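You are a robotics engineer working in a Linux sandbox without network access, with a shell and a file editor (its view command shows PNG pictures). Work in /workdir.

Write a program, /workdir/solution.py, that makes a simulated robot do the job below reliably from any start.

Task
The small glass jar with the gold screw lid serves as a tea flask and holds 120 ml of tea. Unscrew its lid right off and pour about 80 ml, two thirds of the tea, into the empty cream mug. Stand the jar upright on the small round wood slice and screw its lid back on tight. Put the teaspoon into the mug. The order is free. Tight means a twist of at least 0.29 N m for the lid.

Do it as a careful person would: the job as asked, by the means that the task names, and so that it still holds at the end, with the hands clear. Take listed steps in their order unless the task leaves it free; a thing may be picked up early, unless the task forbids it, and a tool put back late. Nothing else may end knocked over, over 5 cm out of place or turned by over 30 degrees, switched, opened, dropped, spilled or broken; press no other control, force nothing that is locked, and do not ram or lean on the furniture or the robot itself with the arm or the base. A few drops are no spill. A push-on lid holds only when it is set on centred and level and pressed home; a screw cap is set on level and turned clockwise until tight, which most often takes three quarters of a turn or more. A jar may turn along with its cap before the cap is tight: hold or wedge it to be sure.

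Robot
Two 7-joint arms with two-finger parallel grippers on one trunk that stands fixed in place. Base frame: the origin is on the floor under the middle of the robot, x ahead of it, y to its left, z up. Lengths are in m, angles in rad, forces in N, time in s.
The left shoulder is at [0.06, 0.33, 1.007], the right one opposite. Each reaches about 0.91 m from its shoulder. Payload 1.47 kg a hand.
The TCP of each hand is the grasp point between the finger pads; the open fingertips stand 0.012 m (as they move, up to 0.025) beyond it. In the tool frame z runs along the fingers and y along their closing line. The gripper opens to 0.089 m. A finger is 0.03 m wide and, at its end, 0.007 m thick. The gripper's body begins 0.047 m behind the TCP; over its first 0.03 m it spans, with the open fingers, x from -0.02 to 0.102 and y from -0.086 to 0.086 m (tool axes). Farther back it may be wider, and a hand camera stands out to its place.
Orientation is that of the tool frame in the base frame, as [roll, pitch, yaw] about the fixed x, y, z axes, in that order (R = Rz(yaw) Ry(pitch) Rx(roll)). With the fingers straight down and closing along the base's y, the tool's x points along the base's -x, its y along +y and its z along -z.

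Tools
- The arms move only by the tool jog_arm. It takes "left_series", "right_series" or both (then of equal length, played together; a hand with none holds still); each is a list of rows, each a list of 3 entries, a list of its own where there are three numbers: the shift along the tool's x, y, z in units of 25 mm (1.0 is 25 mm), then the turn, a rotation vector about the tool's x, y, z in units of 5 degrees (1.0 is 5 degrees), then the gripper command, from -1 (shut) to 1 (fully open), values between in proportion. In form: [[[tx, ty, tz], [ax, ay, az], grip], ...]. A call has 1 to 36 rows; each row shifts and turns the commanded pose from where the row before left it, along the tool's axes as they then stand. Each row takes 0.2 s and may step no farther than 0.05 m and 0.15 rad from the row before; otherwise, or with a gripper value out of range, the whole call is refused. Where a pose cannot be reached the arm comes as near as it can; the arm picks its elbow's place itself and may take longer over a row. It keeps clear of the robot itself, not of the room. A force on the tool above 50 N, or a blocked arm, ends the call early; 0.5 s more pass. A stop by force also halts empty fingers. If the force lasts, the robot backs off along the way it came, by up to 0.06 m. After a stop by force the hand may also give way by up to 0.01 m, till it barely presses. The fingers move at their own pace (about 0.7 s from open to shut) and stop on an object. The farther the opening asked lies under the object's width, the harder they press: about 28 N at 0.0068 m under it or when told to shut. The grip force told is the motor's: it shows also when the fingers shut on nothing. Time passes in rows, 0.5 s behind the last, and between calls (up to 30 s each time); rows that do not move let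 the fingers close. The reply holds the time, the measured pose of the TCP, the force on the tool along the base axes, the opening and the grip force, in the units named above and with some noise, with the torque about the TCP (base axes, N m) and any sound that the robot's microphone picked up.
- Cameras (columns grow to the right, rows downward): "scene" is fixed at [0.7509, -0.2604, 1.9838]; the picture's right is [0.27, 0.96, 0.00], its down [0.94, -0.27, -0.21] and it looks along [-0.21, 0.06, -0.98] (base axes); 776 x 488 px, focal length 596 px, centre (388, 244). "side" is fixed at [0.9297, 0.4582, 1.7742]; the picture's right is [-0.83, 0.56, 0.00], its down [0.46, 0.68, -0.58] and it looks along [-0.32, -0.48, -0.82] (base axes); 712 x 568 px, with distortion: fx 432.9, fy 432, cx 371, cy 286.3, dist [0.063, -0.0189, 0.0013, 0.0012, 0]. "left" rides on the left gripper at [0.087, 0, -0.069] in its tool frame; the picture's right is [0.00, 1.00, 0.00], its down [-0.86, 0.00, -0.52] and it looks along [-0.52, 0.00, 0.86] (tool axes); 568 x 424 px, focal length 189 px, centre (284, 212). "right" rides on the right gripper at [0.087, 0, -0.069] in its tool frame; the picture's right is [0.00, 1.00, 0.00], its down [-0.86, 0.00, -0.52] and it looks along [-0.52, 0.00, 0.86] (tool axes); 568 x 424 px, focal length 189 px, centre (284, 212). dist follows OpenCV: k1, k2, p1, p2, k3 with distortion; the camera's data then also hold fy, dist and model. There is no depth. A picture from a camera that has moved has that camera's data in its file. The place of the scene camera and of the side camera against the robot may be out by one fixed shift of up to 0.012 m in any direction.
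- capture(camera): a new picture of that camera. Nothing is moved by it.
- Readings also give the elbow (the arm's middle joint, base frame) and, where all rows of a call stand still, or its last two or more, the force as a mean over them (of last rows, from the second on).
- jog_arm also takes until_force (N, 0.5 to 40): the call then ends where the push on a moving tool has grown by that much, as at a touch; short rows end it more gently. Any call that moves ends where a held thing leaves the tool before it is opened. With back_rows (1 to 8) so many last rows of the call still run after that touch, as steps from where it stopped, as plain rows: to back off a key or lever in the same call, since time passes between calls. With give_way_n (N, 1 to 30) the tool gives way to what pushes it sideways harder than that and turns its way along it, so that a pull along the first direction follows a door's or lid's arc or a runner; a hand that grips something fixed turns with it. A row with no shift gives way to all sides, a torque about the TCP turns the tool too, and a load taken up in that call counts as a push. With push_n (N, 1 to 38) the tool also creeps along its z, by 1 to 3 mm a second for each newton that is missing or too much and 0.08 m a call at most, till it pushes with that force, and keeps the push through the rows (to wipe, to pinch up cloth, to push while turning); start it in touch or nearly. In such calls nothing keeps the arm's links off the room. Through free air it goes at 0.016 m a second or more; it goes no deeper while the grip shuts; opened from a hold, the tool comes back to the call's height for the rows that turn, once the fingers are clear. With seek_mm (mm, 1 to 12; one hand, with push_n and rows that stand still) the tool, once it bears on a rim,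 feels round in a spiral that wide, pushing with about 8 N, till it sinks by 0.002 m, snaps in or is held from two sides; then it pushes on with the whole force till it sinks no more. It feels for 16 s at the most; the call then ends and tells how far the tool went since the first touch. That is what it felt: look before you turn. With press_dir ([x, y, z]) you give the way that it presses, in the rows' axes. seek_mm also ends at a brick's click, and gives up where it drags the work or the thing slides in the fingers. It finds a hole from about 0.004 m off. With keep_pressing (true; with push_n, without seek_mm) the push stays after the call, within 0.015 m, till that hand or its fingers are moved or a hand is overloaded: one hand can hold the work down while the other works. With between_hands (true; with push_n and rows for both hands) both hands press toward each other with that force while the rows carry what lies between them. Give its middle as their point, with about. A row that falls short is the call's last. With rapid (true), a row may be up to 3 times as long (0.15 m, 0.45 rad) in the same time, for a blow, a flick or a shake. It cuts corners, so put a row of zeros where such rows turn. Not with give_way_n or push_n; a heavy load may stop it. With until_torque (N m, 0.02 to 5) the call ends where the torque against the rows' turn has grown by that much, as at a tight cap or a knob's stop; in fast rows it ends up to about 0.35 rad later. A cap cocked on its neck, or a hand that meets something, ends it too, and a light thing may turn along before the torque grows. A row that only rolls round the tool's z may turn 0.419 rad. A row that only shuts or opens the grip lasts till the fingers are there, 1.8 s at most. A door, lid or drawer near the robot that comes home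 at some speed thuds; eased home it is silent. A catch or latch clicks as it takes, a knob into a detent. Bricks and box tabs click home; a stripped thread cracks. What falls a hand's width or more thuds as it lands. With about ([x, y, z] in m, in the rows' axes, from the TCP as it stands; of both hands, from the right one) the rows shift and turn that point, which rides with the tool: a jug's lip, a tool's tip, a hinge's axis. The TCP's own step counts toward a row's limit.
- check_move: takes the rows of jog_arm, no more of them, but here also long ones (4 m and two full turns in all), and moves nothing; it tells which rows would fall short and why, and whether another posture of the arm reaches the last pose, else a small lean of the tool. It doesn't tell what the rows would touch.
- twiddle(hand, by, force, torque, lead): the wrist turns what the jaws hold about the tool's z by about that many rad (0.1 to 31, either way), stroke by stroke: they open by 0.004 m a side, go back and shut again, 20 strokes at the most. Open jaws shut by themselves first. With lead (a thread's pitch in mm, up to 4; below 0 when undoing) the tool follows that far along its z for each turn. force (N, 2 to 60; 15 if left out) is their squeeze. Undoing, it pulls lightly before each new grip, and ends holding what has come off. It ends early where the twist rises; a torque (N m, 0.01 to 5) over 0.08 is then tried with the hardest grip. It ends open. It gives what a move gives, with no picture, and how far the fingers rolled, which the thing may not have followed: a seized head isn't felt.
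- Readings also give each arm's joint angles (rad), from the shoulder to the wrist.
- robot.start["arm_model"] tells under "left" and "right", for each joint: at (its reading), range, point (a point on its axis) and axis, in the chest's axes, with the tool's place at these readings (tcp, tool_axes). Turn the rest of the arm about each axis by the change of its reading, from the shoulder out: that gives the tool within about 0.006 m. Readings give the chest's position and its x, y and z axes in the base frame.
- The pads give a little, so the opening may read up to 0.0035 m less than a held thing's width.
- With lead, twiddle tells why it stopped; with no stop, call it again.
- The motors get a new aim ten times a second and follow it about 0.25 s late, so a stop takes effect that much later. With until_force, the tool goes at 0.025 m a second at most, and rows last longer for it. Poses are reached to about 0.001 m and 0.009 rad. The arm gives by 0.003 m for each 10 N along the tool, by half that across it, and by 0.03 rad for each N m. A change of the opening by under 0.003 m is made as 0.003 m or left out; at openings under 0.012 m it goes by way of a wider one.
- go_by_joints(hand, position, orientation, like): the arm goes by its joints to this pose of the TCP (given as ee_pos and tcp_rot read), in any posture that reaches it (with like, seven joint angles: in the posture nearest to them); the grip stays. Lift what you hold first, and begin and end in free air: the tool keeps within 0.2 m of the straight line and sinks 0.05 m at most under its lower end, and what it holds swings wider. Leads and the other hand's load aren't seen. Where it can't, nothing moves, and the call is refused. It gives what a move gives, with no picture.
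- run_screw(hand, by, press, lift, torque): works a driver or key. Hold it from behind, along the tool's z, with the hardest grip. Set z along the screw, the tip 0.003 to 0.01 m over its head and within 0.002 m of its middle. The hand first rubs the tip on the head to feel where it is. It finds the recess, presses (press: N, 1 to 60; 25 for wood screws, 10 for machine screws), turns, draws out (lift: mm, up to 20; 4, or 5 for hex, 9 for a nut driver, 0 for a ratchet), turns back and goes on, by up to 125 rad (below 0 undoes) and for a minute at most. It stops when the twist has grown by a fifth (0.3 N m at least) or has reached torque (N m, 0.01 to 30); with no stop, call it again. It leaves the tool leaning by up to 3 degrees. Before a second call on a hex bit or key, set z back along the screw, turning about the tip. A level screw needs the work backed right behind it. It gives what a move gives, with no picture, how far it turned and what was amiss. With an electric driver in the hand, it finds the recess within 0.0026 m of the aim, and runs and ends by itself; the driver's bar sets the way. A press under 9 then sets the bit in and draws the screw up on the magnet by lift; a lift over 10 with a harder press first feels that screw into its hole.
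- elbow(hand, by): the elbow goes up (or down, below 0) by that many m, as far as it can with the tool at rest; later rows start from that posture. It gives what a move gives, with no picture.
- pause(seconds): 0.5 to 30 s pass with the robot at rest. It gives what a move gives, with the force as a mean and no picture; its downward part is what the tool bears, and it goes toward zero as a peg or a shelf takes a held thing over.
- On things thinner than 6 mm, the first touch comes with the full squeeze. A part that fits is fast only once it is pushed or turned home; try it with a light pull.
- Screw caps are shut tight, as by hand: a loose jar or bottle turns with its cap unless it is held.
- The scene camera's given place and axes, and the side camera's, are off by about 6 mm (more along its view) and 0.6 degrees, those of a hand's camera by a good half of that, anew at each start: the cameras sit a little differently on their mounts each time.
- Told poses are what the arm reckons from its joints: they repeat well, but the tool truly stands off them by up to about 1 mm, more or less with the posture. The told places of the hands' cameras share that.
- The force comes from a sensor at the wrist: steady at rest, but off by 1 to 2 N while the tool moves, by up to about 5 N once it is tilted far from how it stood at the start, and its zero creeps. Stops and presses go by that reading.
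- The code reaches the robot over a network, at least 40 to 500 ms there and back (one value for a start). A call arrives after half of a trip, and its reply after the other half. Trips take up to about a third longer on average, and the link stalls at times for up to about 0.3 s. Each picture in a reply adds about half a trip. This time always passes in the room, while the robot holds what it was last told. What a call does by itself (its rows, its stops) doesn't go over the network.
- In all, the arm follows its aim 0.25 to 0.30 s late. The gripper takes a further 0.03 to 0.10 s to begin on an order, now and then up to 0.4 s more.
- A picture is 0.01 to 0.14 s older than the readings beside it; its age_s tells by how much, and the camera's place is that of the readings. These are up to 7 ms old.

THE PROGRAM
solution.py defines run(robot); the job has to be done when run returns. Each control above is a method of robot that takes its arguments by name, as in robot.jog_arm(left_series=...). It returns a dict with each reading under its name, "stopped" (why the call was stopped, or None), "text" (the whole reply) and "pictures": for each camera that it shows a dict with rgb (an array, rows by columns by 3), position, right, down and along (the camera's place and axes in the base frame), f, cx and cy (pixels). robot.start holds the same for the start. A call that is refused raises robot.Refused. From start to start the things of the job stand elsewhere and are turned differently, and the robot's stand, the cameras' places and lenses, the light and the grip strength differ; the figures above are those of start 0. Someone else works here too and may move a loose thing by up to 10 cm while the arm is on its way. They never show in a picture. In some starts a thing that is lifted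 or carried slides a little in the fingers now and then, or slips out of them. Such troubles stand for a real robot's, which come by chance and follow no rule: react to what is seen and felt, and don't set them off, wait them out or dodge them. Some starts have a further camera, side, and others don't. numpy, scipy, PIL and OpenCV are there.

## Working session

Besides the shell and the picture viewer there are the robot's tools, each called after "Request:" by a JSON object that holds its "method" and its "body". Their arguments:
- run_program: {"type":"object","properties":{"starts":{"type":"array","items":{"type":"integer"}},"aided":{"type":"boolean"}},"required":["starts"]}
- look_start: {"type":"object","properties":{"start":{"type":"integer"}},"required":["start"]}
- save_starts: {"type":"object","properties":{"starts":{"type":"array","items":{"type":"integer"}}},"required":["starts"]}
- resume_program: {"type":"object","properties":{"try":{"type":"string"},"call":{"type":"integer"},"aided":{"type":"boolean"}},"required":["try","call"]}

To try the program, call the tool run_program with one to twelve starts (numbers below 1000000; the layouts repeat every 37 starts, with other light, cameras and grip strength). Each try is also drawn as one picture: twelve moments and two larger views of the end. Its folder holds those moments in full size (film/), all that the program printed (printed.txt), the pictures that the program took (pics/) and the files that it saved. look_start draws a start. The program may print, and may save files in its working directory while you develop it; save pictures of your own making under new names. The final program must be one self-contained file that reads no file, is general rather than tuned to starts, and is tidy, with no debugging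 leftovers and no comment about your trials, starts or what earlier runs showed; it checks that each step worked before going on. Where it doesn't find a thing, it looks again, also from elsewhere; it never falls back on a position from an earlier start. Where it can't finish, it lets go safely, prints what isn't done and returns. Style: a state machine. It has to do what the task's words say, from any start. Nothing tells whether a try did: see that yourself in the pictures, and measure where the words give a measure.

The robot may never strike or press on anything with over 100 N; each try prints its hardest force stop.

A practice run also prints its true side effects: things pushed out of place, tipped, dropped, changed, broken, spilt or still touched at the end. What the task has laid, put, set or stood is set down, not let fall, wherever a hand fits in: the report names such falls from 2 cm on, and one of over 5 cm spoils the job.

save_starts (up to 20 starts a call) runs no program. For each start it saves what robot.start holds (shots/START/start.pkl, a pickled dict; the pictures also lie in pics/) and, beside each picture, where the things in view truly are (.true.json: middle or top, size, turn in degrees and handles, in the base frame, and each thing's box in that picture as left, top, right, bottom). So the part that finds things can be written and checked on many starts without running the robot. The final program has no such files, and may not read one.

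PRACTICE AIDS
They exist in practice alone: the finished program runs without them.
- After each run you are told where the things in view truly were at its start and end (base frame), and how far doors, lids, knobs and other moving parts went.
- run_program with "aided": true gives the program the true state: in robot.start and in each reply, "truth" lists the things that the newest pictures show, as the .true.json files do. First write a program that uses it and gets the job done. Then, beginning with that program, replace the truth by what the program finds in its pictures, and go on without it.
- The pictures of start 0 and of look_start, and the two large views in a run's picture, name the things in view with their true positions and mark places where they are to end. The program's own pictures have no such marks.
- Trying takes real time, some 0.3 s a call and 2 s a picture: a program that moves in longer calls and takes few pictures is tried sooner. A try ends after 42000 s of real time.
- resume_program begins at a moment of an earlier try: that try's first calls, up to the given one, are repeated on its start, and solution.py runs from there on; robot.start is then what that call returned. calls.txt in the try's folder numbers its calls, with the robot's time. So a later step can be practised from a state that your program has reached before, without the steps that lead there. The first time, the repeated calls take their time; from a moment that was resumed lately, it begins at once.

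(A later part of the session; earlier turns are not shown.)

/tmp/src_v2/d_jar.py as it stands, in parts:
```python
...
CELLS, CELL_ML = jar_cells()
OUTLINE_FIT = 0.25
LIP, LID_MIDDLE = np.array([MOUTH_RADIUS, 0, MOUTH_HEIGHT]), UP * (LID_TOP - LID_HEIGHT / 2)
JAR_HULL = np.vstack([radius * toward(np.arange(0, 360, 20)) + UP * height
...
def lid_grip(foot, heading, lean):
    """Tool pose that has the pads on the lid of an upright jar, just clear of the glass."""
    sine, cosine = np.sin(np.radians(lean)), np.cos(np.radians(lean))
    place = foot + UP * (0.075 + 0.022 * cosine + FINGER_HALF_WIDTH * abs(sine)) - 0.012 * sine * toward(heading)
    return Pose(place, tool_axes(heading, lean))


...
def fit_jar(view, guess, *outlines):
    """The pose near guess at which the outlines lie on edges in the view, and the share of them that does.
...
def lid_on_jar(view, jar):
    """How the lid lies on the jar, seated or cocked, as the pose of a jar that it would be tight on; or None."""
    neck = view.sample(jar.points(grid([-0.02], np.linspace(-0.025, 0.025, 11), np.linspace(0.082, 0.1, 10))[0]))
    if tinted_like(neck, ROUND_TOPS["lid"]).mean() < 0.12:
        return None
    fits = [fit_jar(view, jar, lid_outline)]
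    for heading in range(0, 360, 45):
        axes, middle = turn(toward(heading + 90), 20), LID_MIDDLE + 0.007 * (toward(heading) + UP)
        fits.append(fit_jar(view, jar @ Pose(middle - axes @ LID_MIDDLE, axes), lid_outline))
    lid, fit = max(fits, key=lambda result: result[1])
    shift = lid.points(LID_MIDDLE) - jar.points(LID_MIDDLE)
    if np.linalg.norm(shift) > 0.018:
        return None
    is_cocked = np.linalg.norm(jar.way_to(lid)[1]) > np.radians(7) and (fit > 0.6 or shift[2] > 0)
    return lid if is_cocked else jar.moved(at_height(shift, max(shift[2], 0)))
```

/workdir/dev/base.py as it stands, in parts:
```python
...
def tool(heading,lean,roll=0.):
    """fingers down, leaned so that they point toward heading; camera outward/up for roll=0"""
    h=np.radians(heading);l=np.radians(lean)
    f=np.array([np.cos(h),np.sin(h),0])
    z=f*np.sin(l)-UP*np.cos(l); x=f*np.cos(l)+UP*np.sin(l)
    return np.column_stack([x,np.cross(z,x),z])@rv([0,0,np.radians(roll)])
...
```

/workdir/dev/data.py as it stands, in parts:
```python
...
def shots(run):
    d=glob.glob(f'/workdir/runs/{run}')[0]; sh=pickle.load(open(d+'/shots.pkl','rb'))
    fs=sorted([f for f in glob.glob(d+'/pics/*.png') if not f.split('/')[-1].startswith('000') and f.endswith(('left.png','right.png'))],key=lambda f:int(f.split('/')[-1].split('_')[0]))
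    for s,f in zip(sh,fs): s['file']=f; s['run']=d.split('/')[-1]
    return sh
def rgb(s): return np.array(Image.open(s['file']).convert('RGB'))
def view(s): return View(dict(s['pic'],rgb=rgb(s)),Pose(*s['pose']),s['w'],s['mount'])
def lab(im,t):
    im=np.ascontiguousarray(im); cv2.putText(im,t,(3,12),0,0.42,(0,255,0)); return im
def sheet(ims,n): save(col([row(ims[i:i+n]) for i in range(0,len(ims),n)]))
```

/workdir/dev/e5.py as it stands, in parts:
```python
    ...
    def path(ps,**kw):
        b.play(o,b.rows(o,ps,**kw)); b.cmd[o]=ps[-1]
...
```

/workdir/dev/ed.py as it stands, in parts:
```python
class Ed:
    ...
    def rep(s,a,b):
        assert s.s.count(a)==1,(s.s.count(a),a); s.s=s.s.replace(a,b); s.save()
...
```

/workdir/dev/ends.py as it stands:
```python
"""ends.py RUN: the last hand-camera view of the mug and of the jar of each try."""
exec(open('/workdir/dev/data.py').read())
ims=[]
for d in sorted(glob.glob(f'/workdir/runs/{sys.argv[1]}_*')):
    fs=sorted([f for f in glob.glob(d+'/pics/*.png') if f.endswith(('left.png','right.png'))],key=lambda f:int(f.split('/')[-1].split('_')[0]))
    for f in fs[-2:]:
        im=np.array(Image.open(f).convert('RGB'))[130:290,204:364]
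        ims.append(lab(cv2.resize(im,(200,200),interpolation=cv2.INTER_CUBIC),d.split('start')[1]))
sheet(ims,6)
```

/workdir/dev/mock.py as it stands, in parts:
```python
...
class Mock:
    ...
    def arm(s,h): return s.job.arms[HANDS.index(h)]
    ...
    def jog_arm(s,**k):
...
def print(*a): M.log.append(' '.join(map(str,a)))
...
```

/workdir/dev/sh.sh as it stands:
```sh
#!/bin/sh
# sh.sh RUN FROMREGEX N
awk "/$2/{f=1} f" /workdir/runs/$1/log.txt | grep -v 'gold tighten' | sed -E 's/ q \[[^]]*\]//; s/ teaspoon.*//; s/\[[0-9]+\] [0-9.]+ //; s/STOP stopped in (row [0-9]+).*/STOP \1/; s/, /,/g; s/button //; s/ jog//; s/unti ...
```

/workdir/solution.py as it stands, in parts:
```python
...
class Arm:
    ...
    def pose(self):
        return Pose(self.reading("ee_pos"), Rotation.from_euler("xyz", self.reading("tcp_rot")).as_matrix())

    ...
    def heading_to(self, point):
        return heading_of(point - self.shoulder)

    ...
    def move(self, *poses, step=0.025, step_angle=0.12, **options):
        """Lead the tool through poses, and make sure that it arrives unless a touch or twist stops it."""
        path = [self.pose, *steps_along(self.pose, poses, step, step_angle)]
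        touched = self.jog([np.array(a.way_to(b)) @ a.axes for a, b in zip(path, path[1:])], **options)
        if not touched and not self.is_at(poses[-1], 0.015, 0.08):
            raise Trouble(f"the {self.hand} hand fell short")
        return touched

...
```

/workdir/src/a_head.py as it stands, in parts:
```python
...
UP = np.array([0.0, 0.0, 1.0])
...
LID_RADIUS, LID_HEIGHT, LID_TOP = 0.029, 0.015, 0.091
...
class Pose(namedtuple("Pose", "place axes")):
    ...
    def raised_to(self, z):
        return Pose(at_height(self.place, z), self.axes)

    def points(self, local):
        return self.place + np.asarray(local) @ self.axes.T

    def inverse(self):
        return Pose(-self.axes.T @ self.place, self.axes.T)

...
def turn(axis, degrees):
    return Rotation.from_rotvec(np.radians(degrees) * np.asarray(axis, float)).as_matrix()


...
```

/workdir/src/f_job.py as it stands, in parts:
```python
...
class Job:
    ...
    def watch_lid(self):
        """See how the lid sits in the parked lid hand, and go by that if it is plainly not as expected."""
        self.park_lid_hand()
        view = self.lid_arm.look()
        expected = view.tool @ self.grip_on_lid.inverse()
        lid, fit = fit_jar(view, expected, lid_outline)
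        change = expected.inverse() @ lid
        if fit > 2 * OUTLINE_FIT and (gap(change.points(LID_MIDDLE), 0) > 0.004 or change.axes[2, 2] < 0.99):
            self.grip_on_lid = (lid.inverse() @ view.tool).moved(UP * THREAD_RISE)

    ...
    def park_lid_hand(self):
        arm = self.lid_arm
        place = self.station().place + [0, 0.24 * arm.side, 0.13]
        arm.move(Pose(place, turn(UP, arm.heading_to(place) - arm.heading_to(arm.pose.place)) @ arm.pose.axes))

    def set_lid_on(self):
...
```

```bash
cd /workdir && dev/sh.sh 044_start33 "INJECT kept" 60 | grep -v 'SIGHT fetch' | sed -n '1,36p' | cut -c1-135; cat > /tmp/j6.py <<'EOF'
exec(open('/workdir/dev/data.py').read())
ims=[lab(cv2.resize(rgb(s),None,fx=.55,fy=.55),'%s %d'%(s['state'],s['n'])) for s in shots('044_start33') if s['state'] in('set_lid_on','tighten')][:4]
sheet(ims,4)
EOF
python3 /tmp/j6.py
```

```text
INJECT kept
68 LOOK set_lid_on left jar [.661,-.199,.974] t0 y-1.0 lid [.661,-.44,1.045] t1 y-73.0
   SIGHT gold set_lid_on 2 fit .75 d [.3,-.3,-.1] [-.5,-.0] err [-1.2,-1.1,-.6]
   SIGHT gold set_lid_on 2 fit .39 d [16.0,-.3,1.9] [1.1,-.0] err [.5,-2.6,3.5]
   SIGHT gold set_lid_on 2 fit .31 d [-5.8,-1.0,-12.0] [-.3,.6] err [-4.8,.5,-1.8]
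69 set_lid_on l 1  [.6605,-.2,.9556] [-.028,-1.459,2.441] F [.2,.2,-2.1] T [-.03,-.01,-.04] w .066 27.3 
70 set_lid_on r 14  [.6604,-.1995,1.0625] [-3.137,-.005,2.925] F [.3,.2,-.4] T [-.04,.06,.0] w .0575 27.7 
71 set_lid_on r 1  [.6605,-.1997,1.053] [-3.128,-.005,2.923] F [.1,.4,.1] T [-.07,.04,.0] w .0575 27.8 
72 set_lid_on r 18 {'force': 4} [.6599,-.1988,1.0311] [-3.133,.003,2.925] F [.5,.9,1.6] T [.09,.06,-.01] w .0575 28.0 STOP row 15
73 ? r 8  [.6509,-.195,1.0302] [-3.114,.016,2.923] F [8.1,-3.6,.0] T [-.46,-.19,.02] w .0575 27.8 
74 pull_at_lid r 11 {'force': 7} [.6507,-.1955,1.0367] [-3.11,.009,2.922] F [1.1,.0,.7] T [.01,.09,-.01] w .0575 28.1 STOP row 6
75 park_lid_hand r 10  [.6552,-.3136,1.0469] [-3.115,.01,2.723] F [-.1,-.3,.6] T [.01,.02,-.01] w .0 2.6 STOP row 6
Trouble in set_lid_on: the lid has slipped out of the right hand
76 tighten r 1  [.6556,-.3134,1.0467] [-3.115,.011,2.724] F [.5,.0,.0] T [-.01,.09,-.01] w .0887 .0 
77 tighten r 1  [.6556,-.3134,1.0546] [-3.115,.011,2.724] F [.4,.1,-.2] T [.0,.06,-.01] w .0887 .0 
78 tighten r 8  [.6606,-.2002,1.0857] [3.136,.002,2.918] F [.4,-.2,.3] T [.02,.07,.0] w .0887 .0 
79 LOOK tighten left jar [.677,-.206,.979] t66 y7.0 lid [.705,-.235,.997] t66 y-88.0
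80 tighten r 8  [.656,-.2129,1.0519] [3.101,.021,2.911] F [.5,.3,.0] T [-.03,.1,.0] w .0887 .1 
81 tighten r 4 {'force': 6} [.6589,-.2119,1.0321] [3.095,.03,2.92] F [.2,.2,.2] T [-.03,.04,.0] w .0887 .1 
82 tighten r 1  [.6574,-.2126,1.0322] [3.093,.032,2.92] F [.5,.4,.2] T [-.05,.08,.01] w .0887 .0 
83 tighten r 1  [.6577,-.2121,1.0343] [3.098,.033,2.922] F [-.8,.8,3.7] T [.01,-.06,.01] w .0 22.3 
Trouble in tighten: the right hand has missed the lid
84 tighten r 1  [.6575,-.2121,1.0322] [3.1,.028,2.918] F [.3,.3,-.1] T [-.04,.05,.0] w .0885 .1 
85 tighten r 1  [.6577,-.2125,1.0541] [3.1,.028,2.918] F [.0,.0,-.5] T [.0,.01,.0] w .0885 .1 
86 tighten r 5  [.6598,-.2003,1.0856] [3.136,-.002,2.92] F [.2,-.1,.0] T [.01,.03,.0] w .0885 .1 
87 LOOK tighten left jar [.679,-.207,.978] t72 y11.0 lid [.708,-.236,.991] t72 y-99.0
Trouble in tighten: the lid is not on the jar
88 fetch_lid r 1  [.6598,-.2004,1.0855] [3.136,-.002,2.92] F [.1,-.1,.0] T [.01,.01,.0] w .0885 .0 
89 fetch_lid r 10  [.6598,-.4397,1.0622] [3.135,.0,2.531] F [.6,-.1,.4] T [.02,.09,-.01] w .0885 .0 
90 fetch_lid l 1  [.6608,-.1987,.9557] [-.024,-1.455,2.433] F [.0,.1,-2.1] T [.0,.02,-.02] w .0673 24.6 
91 LOOK fetch_lid left jar [.676,-.212,.975] t72 y7.0 lid [.706,-.24,.988] t72 y-102.0
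   SIGHT gold fetch_lid 1 fit .20 d [4.0,16.5,-2.7] [-3.4,-.4] err [-.1,21.8,-3.4]
   SIGHT gold fetch_lid 1 fit .21 d [6.2,16.0,-11.2] [1.6,2.9] err [-1.5,27.5,-3.7]
   SIGHT gold fetch_lid 1 fit .16 d [-1.3,15.9,-8.6] [-.3,-5.2] err [-14.0,27.8,-3.8]
   SIGHT gold fetch_lid 1 fit .22 d [-1.8,15.9,-8.4] [-4.0,-3.7] err [-16.8,24.7,-5.5]
   SIGHT gold fetch_lid 1 fit .20 d [-3.5,12.6,-14.3] [-2.5,.8] err [-8.6,11.7,-8.2]
```

View /tmp/m.png

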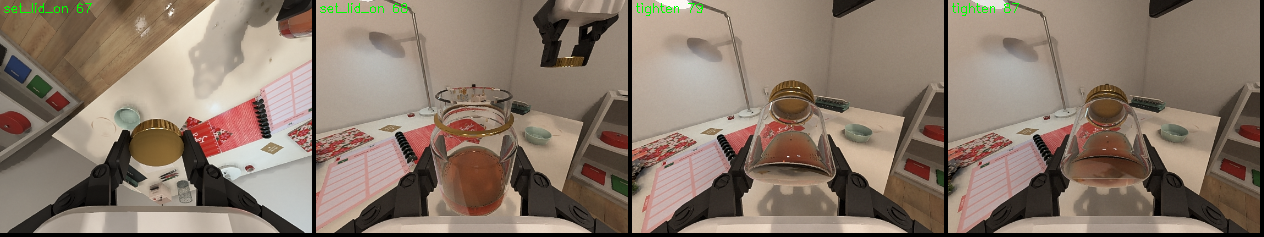

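```bash
cd /workdir && cat > /tmp/j8.py <<'EOF'
exec(open('/workdir/dev/data.py').read())
import re,os
for d in sorted(glob.glob('/workdir/runs/044_*')):
    r=os.path.basename(d); L=[l for l in open(d+'/log.txt') if 'gold set_lid_on 1 ' in l]
    sh=[s for s in shots(r) if s['state']=='set_lid_on' and s['w']<0.062]
    for s,l in zip(sh,L):
        v=view(s); lid,f=fit_jar(v,v.tool@lid_grip(UP*0.002,0,0).inverse(),lid_outline); t=s['truth']['lid']
        print(r[9:],s['hand'][0],re.sub(r'.*fit (.*) err.*',r'\1',l.strip()),'| f%.2f'%f,np.round((lid.points(LID_MIDDLE)-t['centre'])@v.tool.axes*1000,1),'tilt %.0f/%d'%(np.degrees(np.arccos(lid.axes[2,2])),t['tilt']))
EOF
python3 /tmp/j8.py
```

```text
1 r 0.80 d [-2.3, -0.2, 2.7] [1.0, 3.0] | f0.79 [-1.6 -0.7  0.7] tilt 3/0
1 r 0.76 d [0.4, -0.1, 0.2] [2.9, 0.2] | f0.77 [-1.3 -1.   1. ] tilt 18/20
19 r 0.73 d [1.2, -8.8, 8.2] [2.3, 2.4] | f0.74 [-1.5  0.4  0.5] tilt 3/1
2866 r 0.74 d [0.5, -8.0, 4.4] [0.2, 2.1] | f0.75 [-1.5  0.3  1.3] tilt 3/0
29 r 0.79 d [6.6, 6.9, 0.6] [2.8, 2.0] | f0.80 [-1.6  0.4  1.7] tilt 3/0
30 r 0.78 d [2.9, 0.2, 3.1] [-0.2, 2.6] | f0.79 [-1.1  0.4  0.2] tilt 2/0
30 r 0.78 d [8.1, -2.7, 3.0] [-0.5, 2.3] | f0.79 [-1.3 -0.2  0.7] tilt 2/1
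33 r 0.86 d [1.2, 1.6, 3.4] [1.7, 2.1] | f0.87 [-1.2  0.   0.5] tilt 3/1
4 r 0.87 d [1.2, 0.9, 0.2] [2.6, 1.2] | f0.88 [-0.6  1.   1.5] tilt 2/0
4 r 0.82 d [-5.4, 2.4, 3.8] [-3.2, -1.5] | f0.81 [-0.2  0.5  2. ] tilt 3/6
7 r 0.76 d [1.7, 1.3, 1.7] [2.2, 1.5] | f0.76 [-1.5 -0.1  1.9] tilt 2/0
7 r 0.73 d [6.4, 5.4, 1.5] [1.3, 1.0] | f0.77 [-1.4 -0.   1.5] tilt 2/1
74 r 0.86 d [2.9, 0.8, 2.0] [2.2, 1.5] | f0.85 [-2.2 -0.   0.8] tilt 2/0
74 r 0.85 d [5.1, 6.4, 2.1] [1.3, 0.8] | f0.86 [-1.4  0.4  1.3] tilt 2/1
8 r 0.70 d [3.0, -3.6, 2.0] [-0.7, 3.0] | f0.72 [-0.9  0.5  0.7] tilt 3/0
```

```bash
cd /workdir && grep -n "LID_RADIUS" src/*.py | cut -c1-150; cat > /tmp/j9.py <<'EOF'
exec(open('/workdir/dev/data.py').read())
import os
from multiprocessing import Pool
S=[s for d in sorted(glob.glob('/workdir/runs/04[34]_*')) for s in shots(os.path.basename(d)) if s['jih'] and 'lid' in s['new']]
def one(R):
    global LID_RADIUS,LID_HEIGHT; LID_RADIUS,LID_HEIGHT=R; A,B,C=[],[],[]
    for s in S:
        t=s['truth']['lid']; jar=Pose(*s['pose'])@Pose(*s['jih'])
        if t['tilt']>2: continue
        if s['state']=='set_lid_on' and s['w']<0.062:
            v=view(s); p,f=fit_jar(v,v.tool@lid_grip(UP*0.002,0,0).inverse(),lid_outline); A.append([f,*((p.points(LID_MIDDLE)-t['centre'])@v.tool.axes*1000),*np.degrees(p.axes[:,2]@v.tool.axes)[:2]])
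        if s['state']=='tighten':
            p,f=fit_jar(view(s),jar,lid_outline); B.append([f,*((p.points(LID_MIDDLE)-t['centre'])@jar.axes*1000),*np.degrees(p.axes[:,2]@jar.axes)[:2]])
        if s['state']=='take_back':
            p,f=fit_jar(view(s),jar,collar_outline,lid_outline); C.append([f,*((p.points(LID_MIDDLE)-t['centre'])@jar.axes*1000),*np.degrees(p.axes[:,2]@jar.axes)[:2]])
    return '%s '%(R,)+' | '.join('%d %s'%(len(x),np.round(np.median(x,0),2).tolist()) for x in(A,B,C))
with Pool(4) as p:
    for l in p.map(one,[(0.029,0.015),(0.0287,0.015),(0.0285,0.015),(0.0282,0.015)]): print(l)
EOF
OMP_NUM_THREADS=1 python3 /tmp/j9.py
```

```text
src/a_head.py:22:LID_RADIUS, LID_HEIGHT, LID_TOP = 0.029, 0.015, 0.091
src/c_find.py:142:        lid = mean_under(gold, (np.abs(along - 0.036) < 0.009) & (across < LID_RADIUS))
src/d_jar.py:88:    flanks = toward(heading_of(eye) + np.degrees(np.arccos(min(LID_RADIUS / gap(eye, 0), 1))) * np.repeat([-1, 1], 6))
src/d_jar.py:89:    points = [LID_RADIUS * flanks + np.outer(LID_TOP - np.tile(np.linspace(0.1, 0.9, 6), 2) * LID_HEIGHT, UP)]
src/d_jar.py:92:        rim = LID_RADIUS * radial + UP * height
(0.029, 0.015) 13 [0.79, -1.4, 0.29, 0.83, -1.7, 0.65] | 22 [0.77, 1.2, 0.11, -0.74, 0.29, 0.2] | 15 [0.64, 0.06, 0.08, -0.33, 0.19, 0.17]
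(0.0287, 0.015) 13 [0.79, -0.6, 0.27, 0.02, -1.99, 0.74] | 22 [0.76, 0.55, 0.07, -0.55, 0.34, 0.2] | 15 [0.65, -0.3, 0.08, -0.2, 0.59, 0.14]
(0.0285, 0.015) 13 [0.79, -0.05, 0.26, -0.51, -2.02, 0.9] | 22 [0.74, 0.09, 0.05, -0.41, 0.44, 0.19] | 15 [0.66, -0.5, 0.09, 0.01, 0.72, 0.14]
(0.0282, 0.015) 13 [0.79, 0.81, 0.26, -1.33, -2.22, 0.74] | 22 [0.74, -0.53, 0.03, -0.22, 0.53, 0.18] | 15 [0.67, -0.68, 0.05, 0.15, 0.87, 0.16]
```

```bash
cd /workdir && cat > /tmp/e4.py <<'EOF'
import sys; sys.path.insert(0,'/workdir/dev')
from ed import Ed
e=Ed('a_head.py'); e.rep('LID_TOP = 0.029, 0.015','LID_TOP = 0.0286, 0.015')
e=Ed('d_jar.py'); e.rep('OUTLINE_FIT = 0.25\n','OUTLINE_FIT, CLEAN_OUTLINE_FIT = 0.25, 0.62\n'); e.rep('(fit > 0.6 or','(fit > CLEAN_OUTLINE_FIT or')
e=Ed('f_job.py'); e.rep('fit > 2 * OUTLINE_FIT and','fit > CLEAN_OUTLINE_FIT and')
e.rep('''        arm.move(Pose(place, turn(UP, arm.heading_to(place) - arm.heading_to(arm.pose.place)) @ arm.pose.axes))
''','''        axes = turn(UP, arm.heading_to(place) - arm.heading_to(arm.pose.place)) @ arm.pose.axes
        arm.move(arm.pose.raised_to(place[2]), Pose(place, axes))
''')
EOF
python3 /tmp/e4.py && ./build.sh && python3 dev/lint.py && cp solution.py /tmp/final_v3.py && rm -rf /tmp/src_v3 && cp -r src /tmp/src_v3; (OMP_NUM_THREADS=1 timeout 550 python3 dev/mock.py 0 37 > /tmp/mock.txt 2>&1; wc -l /tmp/mock.txt; grep -ciE "trouble|not done|error" /tmp/mock.txt); grep -c "development wrapper" solution.py
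```

```text
1631 solution.py
once: ['__matmul__', '__missing__']
9 /tmp/mock.txt
0
0
```

Request:
{"method": "run_program", "body": {"starts": [3718,3720,3721,3722,3723,3725,3727,3729,3732,3733,3734,3735]}}

```text
start 3718: the program ran to its end; ended at 253 s after 142 calls; force stops 0; side effects: none; picture: runs/045_start3718/film.png
truly, at the start (base frame, m): button jar middle [0.684, -0.216, 0.794], turned 54.0 degrees; mug middle [0.668, 0.107, 0.797], turned 81.0 degrees; birch slice middle [0.627, -0.086, 0.754], turned -95.0 degrees; teaspoon middle [0.716, 0.38, 0.757], turned -28.0 degrees
truly, at the end (base frame, m): button jar middle [0.629, -0.085, 0.802], turned 67.0 degrees; mug middle [0.668, 0.107, 0.797], turned 81.0 degrees; birch slice middle [0.627, -0.086, 0.754], turned -95.0 degrees; teaspoon middle [0.683, 0.082, 0.819], turned 157.0 degrees; bead dish middle [0.75, -0.56, 0.77], turned -90.0 degrees; lid middle [0.629, -0.085, 0.842], turned 112.0 degrees; plywood plaque middle [0.83, 0.51, 0.752], turned -87.0 degrees; plywood gift tag middle [0.826, 0.615, 0.752], turned -109.0 degrees
truly, parts that move: planner back cover turns from 0 (shut) to 190 (open) degrees: 184.8 at the start, 184.8 to 184.8 on the way, 184.8 at the end; planner front cover turns from -2 (shut) to 190 (open) degrees: 184.8 at the start, 184.8 to 184.8 on the way, 184.8 at the end; top left pedestal drawer slides from 0 (shut) to 393 (open) mm: 0 at the start, 0 to 0 on the way, 0 at the end
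The mug holds about 79 ml of the jar's 118 ml.
The lid is on by 266 degrees, with a twist of 0.49 N m.
The job is done.

start 3720: the program ran to its end; ended at 318 s after 169 calls; force stops 0; side effects: none; picture: runs/045_start3720/film.png
truly, at the start (base frame, m): button jar middle [0.659, -0.412, 0.794], turned -11.0 degrees; mug middle [0.649, -0.046, 0.797], turned 28.0 degrees; birch slice middle [0.806, 0.016, 0.754], turned -118.0 degrees; teaspoon middle [0.624, 0.195, 0.757], turned 126.0 degrees
truly, at the end (base frame, m): button jar middle [0.806, 0.018, 0.802], turned -8.0 degrees; mug middle [0.649, -0.046, 0.797], turned 28.0 degrees; birch slice middle [0.806, 0.016, 0.754], turned -118.0 degrees; teaspoon middle [0.646, -0.063, 0.818], turned 147.0 degrees; bead dish middle [0.659, -0.56, 0.77], turned -90.0 degrees; plywood plaque middle [0.83, 0.51, 0.752], turned -87.0 degrees
truly, parts that move: planner back cover turns from 0 (shut) to 190 (open) degrees: 184.8 at the start, 184.8 to 184.8 on the way, 184.8 at the end; planner front cover turns from -2 (shut) to 190 (open) degrees: 184.8 at the start, 184.8 to 184.8 on the way, 184.8 at the end
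The mug holds about 72 ml of the jar's 122 ml.
The mug holds about 81 ml of the jar's 122 ml.
The lid is on by 266 degrees, with a twist of 0.52 N m.
The job is done.

start 3721: the program ran to its end; ended at 260 s after 144 calls; force stops 0; side effects: none; picture: runs/045_start3721/film.png
truly, at the start (base frame, m): button jar middle [0.78, -0.324, 0.794], turned 148.0 degrees; mug middle [0.806, -0.039, 0.797], turned 92.0 degrees; birch slice middle [0.616, -0.395, 0.754], turned 50.0 degrees; teaspoon middle [0.66, 0.3, 0.757], turned -150.0 degrees
truly, at the end (base frame, m): button jar middle [0.618, -0.395, 0.802], turned 151.0 degrees; mug middle [0.806, -0.039, 0.797], turned 92.0 degrees; birch slice middle [0.616, -0.395, 0.754], turned 50.0 degrees; teaspoon middle [0.824, -0.066, 0.819], turned 152.0 degrees; lid middle [0.618, -0.395, 0.842], turned -170.0 degrees; bead dish middle [0.705, -0.588, 0.77], turned -90.0 degrees
truly, parts that move: planner front cover turns from -2 (shut) to 190 (open) degrees: 184.8 at the start, 184.8 to 184.8 on the way, 184.8 at the end; planner back cover turns from 0 (shut) to 190 (open) degrees: 184.8 at the start, 184.8 to 184.8 on the way, 184.8 at the end; top right pedestal drawer slides from 0 (shut) to 393 (open) mm: 0 at the start, 0 to 0 on the way, 0 at the end
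The mug holds about 82 ml of the jar's 118 ml.
The lid is on by 265 degrees, with a twist of 0.54 N m.
The job is done.

start 3722: the program ran to its end; ended at 265 s after 141 calls; force stops 0; side effects: none; picture: runs/045_start3722/film.png
truly, at the start (base frame, m): button jar middle [0.81, -0.155, 0.794], turned 122.0 degrees; mug middle [0.838, 0.259, 0.797], turned 97.0 degrees; birch slice middle [0.674, 0.188, 0.754], turned -113.0 degrees; teaspoon middle [0.767, 0.409, 0.757], turned -62.0 degrees
truly, at the end (base frame, m): button jar middle [0.676, 0.186, 0.802], turned 145.0 degrees; mug middle [0.838, 0.259, 0.797], turned 97.0 degrees; birch slice middle [0.674, 0.188, 0.754], turned -114.0 degrees; teaspoon middle [0.859, 0.238, 0.82], turned 169.0 degrees; lid middle [0.676, 0.186, 0.842], turned -172.0 degrees; bead dish middle [0.755, -0.369, 0.77], turned -90.0 degrees; plywood plaque middle [0.88, 0.51, 0.752], turned -87.0 degrees; plywood gift tag middle [0.876, 0.615, 0.752], turned -109.0 degrees
truly, parts that move: planner front cover turns from -2 (shut) to 190 (open) degrees: 184.8 at the start, 184.8 to 184.8 on the way, 184.8 at the end; planner back cover turns from 0 (shut) to 190 (open) degrees: 184.8 at the start, 184.8 to 184.8 on the way, 184.8 at the end
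The mug holds about 79 ml of the jar's 119 ml.
The lid is on by 266 degrees, with a twist of 0.52 N m.
The job is done.

start 3723: the program ran to its end; ended at 805 s after 480 calls; force stops 0; side effects: none; picture: runs/045_start3723/film.png
truly, at the start (base frame, m): button jar middle [0.618, 0.021, 0.794], turned -105.0 degrees; mug middle [0.675, 0.171, 0.797], turned -15.0 degrees; birch slice middle [0.782, 0.053, 0.754], turned 43.0 degrees; teaspoon middle [0.595, 0.459, 0.757], turned -91.0 degrees; lid middle [0.618, 0.021, 0.834], turned -105.0 degrees
truly, at the end (base frame, m): button jar middle [0.784, 0.049, 0.802], turned -125.0 degrees; mug middle [0.675, 0.171, 0.797], turned -15.0 degrees; birch slice middle [0.782, 0.053, 0.754], turned 43.0 degrees; teaspoon middle [0.752, 0.079, 0.76], turned 13.0 degrees; bead dish middle [0.705, -0.409, 0.77], turned -90.0 degrees; plywood plaque middle [0.83, 0.61, 0.752], turned -87.0 degrees
truly, parts that move: planner front cover turns from -2 (shut) to 190 (open) degrees: 184.8 at the start, 184.8 to 184.8 on the way, 184.8 at the end; planner back cover turns from 0 (shut) to 190 (open) degrees: 184.8 at the start, 184.8 to 184.8 on the way, 184.8 at the end
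The mug holds about 81 ml of the jar's 121 ml.
The lid is on by 266 degrees, with a twist of 0.53 N m.
Trouble in put_spoon_in: the spoon is not to be seen in the mug
Trouble in take_spoon: the spoon has not been found
Trouble in take_spoon: the spoon has not been found
Trouble in take_spoon: the spoon has not been found
Trouble in take_spoon: the spoon has not been found
Trouble in take_spoon: the spoon has not been found
Trouble in take_spoon: the spoon has not been found
Trouble in take_spoon: the spoon has not been found
Not done: putting the teaspoon into the mug.

start 3725: the program ran to its end; ended at 259 s after 143 calls; force stops 0; side effects: none; picture: runs/045_start3725/film.png
truly, at the start (base frame, m): button jar middle [0.765, -0.16, 0.794], turned 167.0 degrees; mug middle [0.712, 0.038, 0.797], turned -19.0 degrees; birch slice middle [0.806, 0.264, 0.754], turned -90.0 degrees; teaspoon middle [0.724, 0.398, 0.757], turned -173.0 degrees
truly, at the end (base frame, m): button jar middle [0.806, 0.265, 0.802], turned 177.0 degrees; mug middle [0.712, 0.038, 0.797], turned -19.0 degrees; birch slice middle [0.806, 0.264, 0.754], turned -90.0 degrees; teaspoon middle [0.711, 0.037, 0.819], turned 157.0 degrees; bead dish middle [0.705, -0.311, 0.77], turned -90.0 degrees; lid middle [0.806, 0.265, 0.842], turned -138.0 degrees; plywood plaque middle [0.83, 0.61, 0.752], turned -87.0 degrees
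truly, parts that move: planner back cover turns from 0 (shut) to 190 (open) degrees: 184.8 at the start, 184.8 to 184.8 on the way, 184.8 at the end; planner front cover turns from -2 (shut) to 190 (open) degrees: 184.8 at the start, 184.8 to 184.8 on the way, 184.8 at the end
The mug holds about 81 ml of the jar's 118 ml.
The lid is on by 266 degrees, with a twist of 0.53 N m.
The job is done.

start 3727: the program ran to its end; ended at 247 s after 142 calls; force stops 0; side effects: none; picture: runs/045_start3727/film.png
truly, at the start (base frame, m): button jar middle [0.637, -0.344, 0.794], turned 149.0 degrees; mug middle [0.734, 0.01, 0.797], turned 133.0 degrees; birch slice middle [0.77, -0.246, 0.754], turned 21.0 degrees; teaspoon middle [0.695, 0.406, 0.757], turned 100.0 degrees
truly, at the end (base frame, m): button jar middle [0.773, -0.243, 0.802], turned 144.0 degrees; mug middle [0.734, 0.01, 0.797], turned 133.0 degrees; birch slice middle [0.77, -0.246, 0.754], turned 21.0 degrees; teaspoon middle [0.763, -0.013, 0.819], turned 156.0 degrees; bead dish middle [0.705, -0.549, 0.77], turned -90.0 degrees; lid middle [0.773, -0.243, 0.842], turned -161.0 degrees; plywood plaque middle [0.83, 0.56, 0.752], turned -87.0 degrees
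truly, parts that move: planner front cover turns from -2 (shut) to 190 (open) degrees: 184.8 at the start, 184.8 to 184.8 on the way, 184.8 at the end; planner back cover turns from 0 (shut) to 190 (open) degrees: 184.8 at the start, 184.8 to 184.8 on the way, 184.8 at the end
The mug holds about 82 ml of the jar's 122 ml.
The lid is on by 263 degrees, with a twist of 0.48 N m.
The job is done.

start 3729: the program ran to its end; ended at 316 s after 145 calls; force stops 0; side effects: none; picture: runs/045_start3729/film.png
truly, at the start (base frame, m): button jar middle [0.576, -0.232, 0.794], turned -170.0 degrees; mug middle [0.744, 0.164, 0.797], turned 82.0 degrees; birch slice middle [0.728, -0.175, 0.754], turned -107.0 degrees; teaspoon middle [0.609, 0.104, 0.757], turned 4.0 degrees; lid middle [0.576, -0.232, 0.834], turned -170.0 degrees
truly, at the end (base frame, m): button jar middle [0.729, -0.176, 0.802], turned -172.0 degrees; mug middle [0.744, 0.164, 0.797], turned 82.0 degrees; birch slice middle [0.728, -0.175, 0.754], turned -107.0 degrees; teaspoon middle [0.76, 0.141, 0.819], turned 163.0 degrees; bead dish middle [0.655, -0.431, 0.77], turned -90.0 degrees; lid middle [0.729, -0.176, 0.842], turned -125.0 degrees; plywood plaque middle [0.78, 0.51, 0.752], turned -87.0 degrees; plywood gift tag middle [0.776, 0.615, 0.752], turned -109.0 degrees; glue brush middle [0.91, 0.43, 0.755], turned -4.0 degrees
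truly, parts that move: planner back cover turns from 0 (shut) to 190 (open) degrees: 184.8 at the start, 184.8 to 184.8 on the way, 184.8 at the end; planner front cover turns from -2 (shut) to 190 (open) degrees: 184.8 at the start, 184.8 to 184.8 on the way, 184.8 at the end
The mug holds about 77 ml of the jar's 123 ml.
The lid is on by 265 degrees, with a twist of 0.51 N m.
The job is done.

start 3732: the program ran to its end; ended at 311 s after 170 calls; force stops 0; side effects: none; picture: runs/045_start3732/film.png
truly, at the start (base frame, m): button jar middle [0.71, -0.12, 0.794], turned 60.0 degrees; mug middle [0.831, 0.085, 0.797], turned 98.0 degrees; birch slice middle [0.869, -0.057, 0.754], turned 36.0 degrees; teaspoon middle [0.656, 0.219, 0.757], turned -75.0 degrees
truly, at the end (base frame, m): button jar middle [0.868, -0.059, 0.802], turned 28.0 degrees; mug middle [0.831, 0.085, 0.797], turned 98.0 degrees; birch slice middle [0.869, -0.057, 0.754], turned 36.0 degrees; teaspoon middle [0.85, 0.061, 0.819], turned 159.0 degrees; bead dish middle [0.807, -0.51, 0.77], turned -90.0 degrees; plywood plaque middle [0.88, 0.56, 0.752], turned -87.0 degrees
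truly, parts that move: planner front cover turns from -2 (shut) to 190 (open) degrees: 184.8 at the start, 184.8 to 184.8 on the way, 184.8 at the end; planner back cover turns from 0 (shut) to 190 (open) degrees: 184.8 at the start, 184.8 to 184.8 on the way, 184.8 at the end
The mug holds about 82 ml of the jar's 118 ml.
The lid is on by 262 degrees, with a twist of 0.47 N m.
Trouble in take_spoon: the left hand has missed the spoon
The job is done.

start 3733: the program ran to its end; ended at 265 s after 144 calls; force stops 0; side effects: none; picture: runs/045_start3733/film.png
truly, at the start (base frame, m): button jar middle [0.734, -0.35, 0.794], turned -45.0 degrees; mug middle [0.638, -0.065, 0.797], turned 40.0 degrees; birch slice middle [0.773, -0.006, 0.754], turned -134.0 degrees; teaspoon middle [0.702, 0.283, 0.757], turned 112.0 degrees
truly, at the end (base frame, m): button jar middle [0.775, -0.006, 0.802], turned -35.0 degrees; mug middle [0.638, -0.066, 0.797], turned 40.0 degrees; birch slice middle [0.773, -0.006, 0.754], turned -134.0 degrees; teaspoon middle [0.639, -0.088, 0.819], turned 145.0 degrees; bead dish middle [0.705, -0.609, 0.77], turned -90.0 degrees
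truly, parts that move: planner back cover turns from 0 (shut) to 190 (open) degrees: 184.8 at the start, 184.8 to 184.8 on the way, 184.8 at the end; planner front cover turns from -2 (shut) to 190 (open) degrees: 184.8 at the start, 184.8 to 184.8 on the way, 184.8 at the end
The mug holds about 84 ml of the jar's 118 ml.
The lid is on by 266 degrees, with a twist of 0.54 N m.
The job is done.

start 3734: the program ran to its end; ended at 282 s after 144 calls; force stops 0; side effects: none; picture: runs/045_start3734/film.png
truly, at the start (base frame, m): button jar middle [0.725, -0.349, 0.794], turned -21.0 degrees; mug middle [0.698, 0.073, 0.797], turned 144.0 degrees; birch slice middle [0.681, -0.073, 0.754], turned 14.0 degrees; teaspoon middle [0.783, 0.308, 0.757], turned 104.0 degrees; lid middle [0.725, -0.349, 0.834], turned -21.0 degrees
truly, at the end (base frame, m): button jar middle [0.68, -0.074, 0.802], turned -1.0 degrees; mug middle [0.698, 0.073, 0.797], turned 144.0 degrees; birch slice middle [0.681, -0.073, 0.754], turned 14.0 degrees; teaspoon middle [0.727, 0.055, 0.818], turned 170.0 degrees; bead dish middle [0.646, -0.51, 0.77], turned -90.0 degrees; plywood plaque middle [0.83, 0.56, 0.752], turned -87.0 degrees; lid middle [0.68, -0.074, 0.842], turned 44.0 degrees; plywood gift tag middle [0.826, 0.665, 0.752], turned -109.0 degrees
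truly, parts that move: planner back cover turns from 0 (shut) to 190 (open) degrees: 184.8 at the start, 184.8 to 184.8 on the way, 184.8 at the end; planner front cover turns from -2 (shut) to 190 (open) degrees: 184.8 at the start, 184.8 to 184.8 on the way, 184.8 at the end
The mug holds about 80 ml of the jar's 120 ml.
The lid is on by 266 degrees, with a twist of 0.54 N m.
The job is done.

start 3735: the program ran to its end; ended at 282 s after 142 calls; force stops 0; side effects: none; picture: runs/045_start3735/film.png
truly, at the start (base frame, m): button jar middle [0.726, -0.194, 0.794], turned 90.0 degrees; mug middle [0.823, 0.015, 0.797], turned 67.0 degrees; birch slice middle [0.828, -0.325, 0.754], turned 62.0 degrees; teaspoon middle [0.75, 0.351, 0.757], turned 37.0 degrees
truly, at the end (base frame, m): button jar middle [0.826, -0.327, 0.802], turned 63.0 degrees; mug middle [0.823, 0.015, 0.797], turned 67.0 degrees; birch slice middle [0.828, -0.325, 0.754], turned 62.0 degrees; teaspoon middle [0.834, -0.009, 0.82], turned 157.0 degrees; lid middle [0.826, -0.327, 0.842], turned 108.0 degrees; bead dish middle [0.755, -0.526, 0.77], turned -90.0 degrees; plywood plaque middle [0.88, 0.61, 0.752], turned -87.0 degrees
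truly, parts that move: planner front cover turns from -2 (shut) to 190 (open) degrees: 184.8 at the start, 184.8 to 184.8 on the way, 184.8 at the end; planner back cover turns from 0 (shut) to 190 (open) degrees: 184.8 at the start, 184.8 to 184.8 on the way, 184.8 at the end; top right pedestal drawer slides from 0 (shut) to 393 (open) mm: 0 at the start, 0 to 0 on the way, 0 at the end
The mug holds about 81 ml of the jar's 122 ml.
The lid is on by 266 degrees, with a twist of 0.53 N m.
The job is done.
```

```bash
cd /workdir && for d in runs/045_*; do echo -n "${d#runs/045_start}: "; sed -E 's/The mug holds about//; s/ml of the jar.s/of/; s/The lid is on by//; s/degrees, with a twist of//; s/Trouble in /T:/' $d/printed.txt | tr '\n' '|'; echo; done; python3 dev/ends.py 045
```

```text
3718:  79 of 118 ml.| 266  0.49 N m.|The job is done.|
3720:  72 of 122 ml.| 81 of 122 ml.| 266  0.52 N m.|The job is done.|
3721:  82 of 118 ml.| 265  0.54 N m.|The job is done.|
3722:  79 of 119 ml.| 266  0.52 N m.|The job is done.|
3723:  81 of 121 ml.| 266  0.53 N m.|T:put_spoon_in: the spoon is not to be seen in the mug|T:take_spoon: the spoon has not been found|T:take_spoon: the spoon has not been found|T:take_spoon: the spoon has not been found|T:take_spoon: the spoon has not been found|T:take_spoon: the spoon has not been found|T:take_spoon: the spoon has not been found|T:take_spoon: the spoon has not been found|Not done: putting the teaspoon into the mug.|
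3725:  81 of 118 ml.| 266  0.53 N m.|The job is done.|
3727:  82 of 122 ml.| 263  0.48 N m.|The job is done.|
3729:  77 of 123 ml.| 265  0.51 N m.|The job is done.|
3732:  82 of 118 ml.| 262  0.47 N m.|T:take_spoon: the left hand has missed the spoon|The job is done.|
3733:  84 of 118 ml.| 266  0.54 N m.|The job is done.|
3734:  80 of 120 ml.| 266  0.54 N m.|The job is done.|
3735:  81 of 122 ml.| 266  0.53 N m.|The job is done.|
```

View /tmp/m.png

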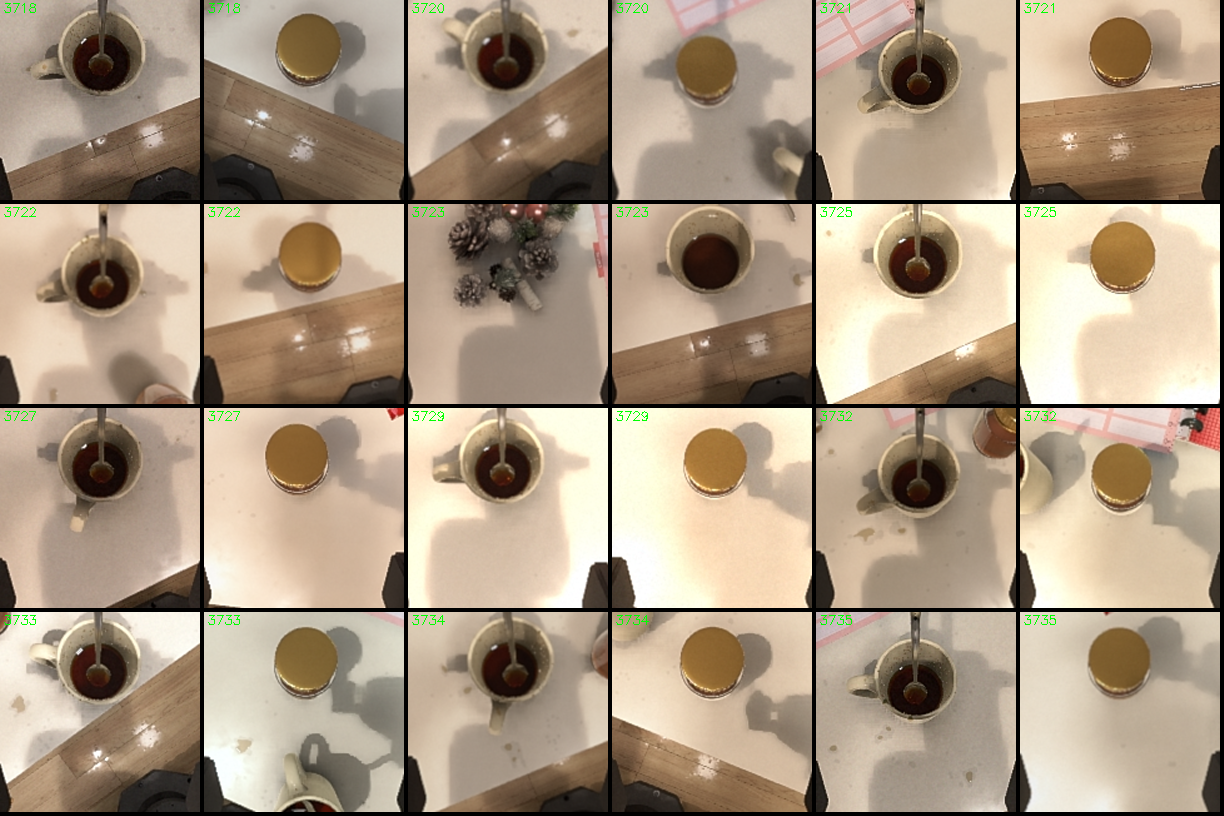

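```bash
cd /workdir && sed -n 118,142p runs/045_start3723/calls.txt | tr '\n' ';'; cat > /tmp/j6.py <<'EOF'
exec(open('/workdir/dev/data.py').read())
fs=[f for f in sorted(glob.glob('/workdir/runs/045_start3723/pics/*.png')) if f.endswith(('left.png','right.png'))]
caps=[l.split()[0] for l in open('/workdir/runs/045_start3723/calls.txt') if 'capture' in l]
fs=fs[2:]; ims=[]
for c,f in zip(caps,fs):
    if 122<=int(c)<=150: ims.append(lab(np.array(Image.open(f).convert('RGB'))[70:370,120:450],c+' '+f.split('/')[-1]))
sheet(ims[:4],4)
EOF
python3 /tmp/j6.py; ls runs/045_start3723/film | tr '\n' ' '
```

```text
118 239.3 s capture;119 240.7 s jog_arm;120 242.1 s jog_arm;121 243.2 s jog_arm;122 243.4 s capture;123 245.7 s jog_arm;124 246.8 s jog_arm;125 248.5 s go_by_joints;126 248.7 s capture;127 250.8 s go_by_joints;128 254.0 s go_by_joints;129 254.2 s capture;130 257.9 s jog_arm;131 261.5 s jog_arm;132 262.4 s jog_arm;133 263.7 s jog_arm;134 266.7 s jog_arm;135 269.1 s go_by_joints;136 269.3 s capture;137 271.5 s go_by_joints;138 277.4 s jog_arm;139 278.5 s jog_arm;140 282.8 s jog_arm;141 284.3 s jog_arm;142 286.3 s go_by_joints;00_0s.png 01_25s.png 02_60s.png 03_93s.png 04_158s.png 05_195s.png 06_271s.png 07_336s.png 08_465s.png 09_576s.png 10_751s.png 11_805s.png 
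```

View /tmp/m.png

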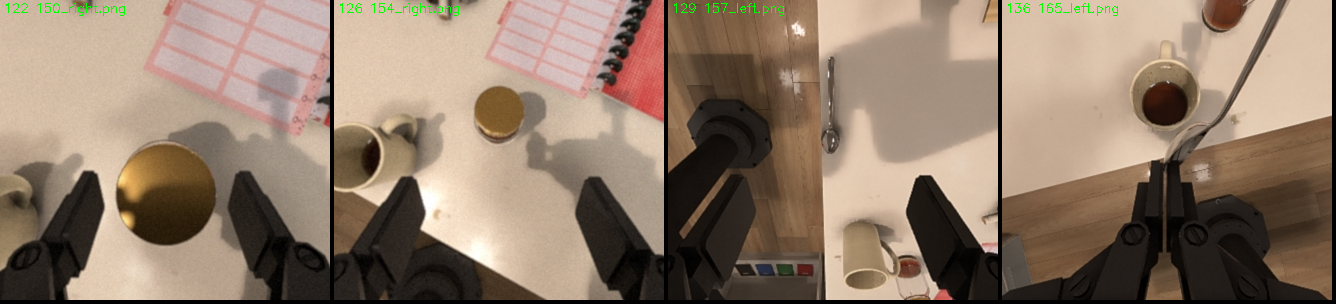

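```bash
cd /workdir && cat > solution.py <<'EOF'
def run(robot):
    print(robot.start['left_ee_pos'], robot.start['left_grip_width'])
    r = robot.capture(camera='left')
    for i in range(2):
        r = robot.jog_arm(left_series=[[[0,0,-0.6],[0,0,0],-1]]*2); print(r['left_grip_width'])
        robot.capture(camera='left')
EOF
grep -hE "(put_spoon_in|put_down) go_" runs/0[123]*/log.txt | sed -E 's/^[^a-z]*([a-z_]+) .* w ([0-9.]+) .*/\1 \2/' | awk '$2<0.03{printf "%s %.4f\n",$1,int($2*2000)/2000}' | sort | uniq -c | tr '\n' ';'; sed -n '/^def spoon/,/^def [a-rt-z]/p' src/c_find.py | head -60
```

```text
      3 put_down 0.0070;      6 put_spoon_in 0.0025;      2 put_spoon_in 0.0030;      2 put_spoon_in 0.0065;     21 put_spoon_in 0.0070;     26 put_spoon_in 0.0075;     70 put_spoon_in 0.0080;     16 put_spoon_in 0.0085;def spoon_in_mug(view, mug):
    """How clearly (0 to 1) a thin bar slants out of the mug across its rim."""
    heading, aside, out = np.moveaxis(grid(np.arange(0, 360, 3), np.arange(-0.012, 0.013, 0.003),
                                           np.linspace(-0.006, 0.052, 24)).reshape(-1, 24, 3), -1, 0)
    across = toward(heading + 90)
    bars = mug + out[..., None] * (toward(heading) + 1.8 * UP) + aside[..., None] * across + UP * 0.034
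    middle, left, right = (view.sample(bars + way * across)[..., :3] * [1, 2, 2] for way in (0, 0.007, -0.007))
    contrast = np.maximum(middle - np.maximum(left, right), np.minimum(left, right) - middle).max(-1)
    return ramp(contrast, 0.08, 0.25).mean(1).max()


def bare_desk(views):
```

Request:
{"method": "resume_program", "body": {"try": "045_start3723", "call": 133}}

```text
start 3723: the program ran to its end; ended at 267 s after 5 calls; force stops 0; side effects: teaspoon is still touched; picture: runs/046_start3723/film.png
truly, at the start (base frame, m): button jar middle [0.618, 0.021, 0.794], turned -105.0 degrees; mug middle [0.675, 0.171, 0.797], turned -15.0 degrees; birch slice middle [0.782, 0.053, 0.754], turned 43.0 degrees; teaspoon middle [0.595, 0.459, 0.757], turned -91.0 degrees; lid middle [0.618, 0.021, 0.834], turned -105.0 degrees
truly, at the end (base frame, m): button jar middle [0.784, 0.049, 0.802], turned -125.0 degrees; mug middle [0.675, 0.171, 0.797], turned -15.0 degrees; birch slice middle [0.782, 0.053, 0.754], turned 43.0 degrees; teaspoon middle [0.623, 0.547, 0.826], turned -111.0 degrees; bead dish middle [0.705, -0.409, 0.77], turned -90.0 degrees; plywood plaque middle [0.83, 0.61, 0.752], turned -87.0 degrees; glue brush middle [0.96, 0.53, 0.755], turned -4.0 degrees; frosted pine cone middle [0.937, 0.307, 0.765], turned -90.0 degrees; frosted cone pick middle [0.945, 0.262, 0.773], turned -90.0 degrees; birch stick middle [0.926, 0.232, 0.757], turned -152.0 degrees; birch stick middle [0.963, 0.252, 0.756], turned -152.0 degrees; frosted pine cone middle [0.997, 0.303, 0.774], turned -90.0 degrees
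truly, parts that move: planner front cover turns from -2 (shut) to 190 (open) degrees: 184.8 at the start, 184.8 to 184.8 on the way, 184.8 at the end; planner back cover turns from 0 (shut) to 190 (open) degrees: 184.8 at the start, 184.8 to 184.8 on the way, 184.8 at the end; top left pedestal drawer slides from 0 (shut) to 393 (open) mm: 0 at the start, 0 to 0 on the way, 0 at the end; second left pedestal drawer slides from 0 (shut) to 393 (open) mm: 0 at the start, 0 to 0 on the way, 0 at the end
[0.5985, 0.4832, 0.7822] 0.0029
0.0029
0.0029
```

```bash
cd /workdir && cp /tmp/final_v3.py solution.py
```

```text
(no output)
```

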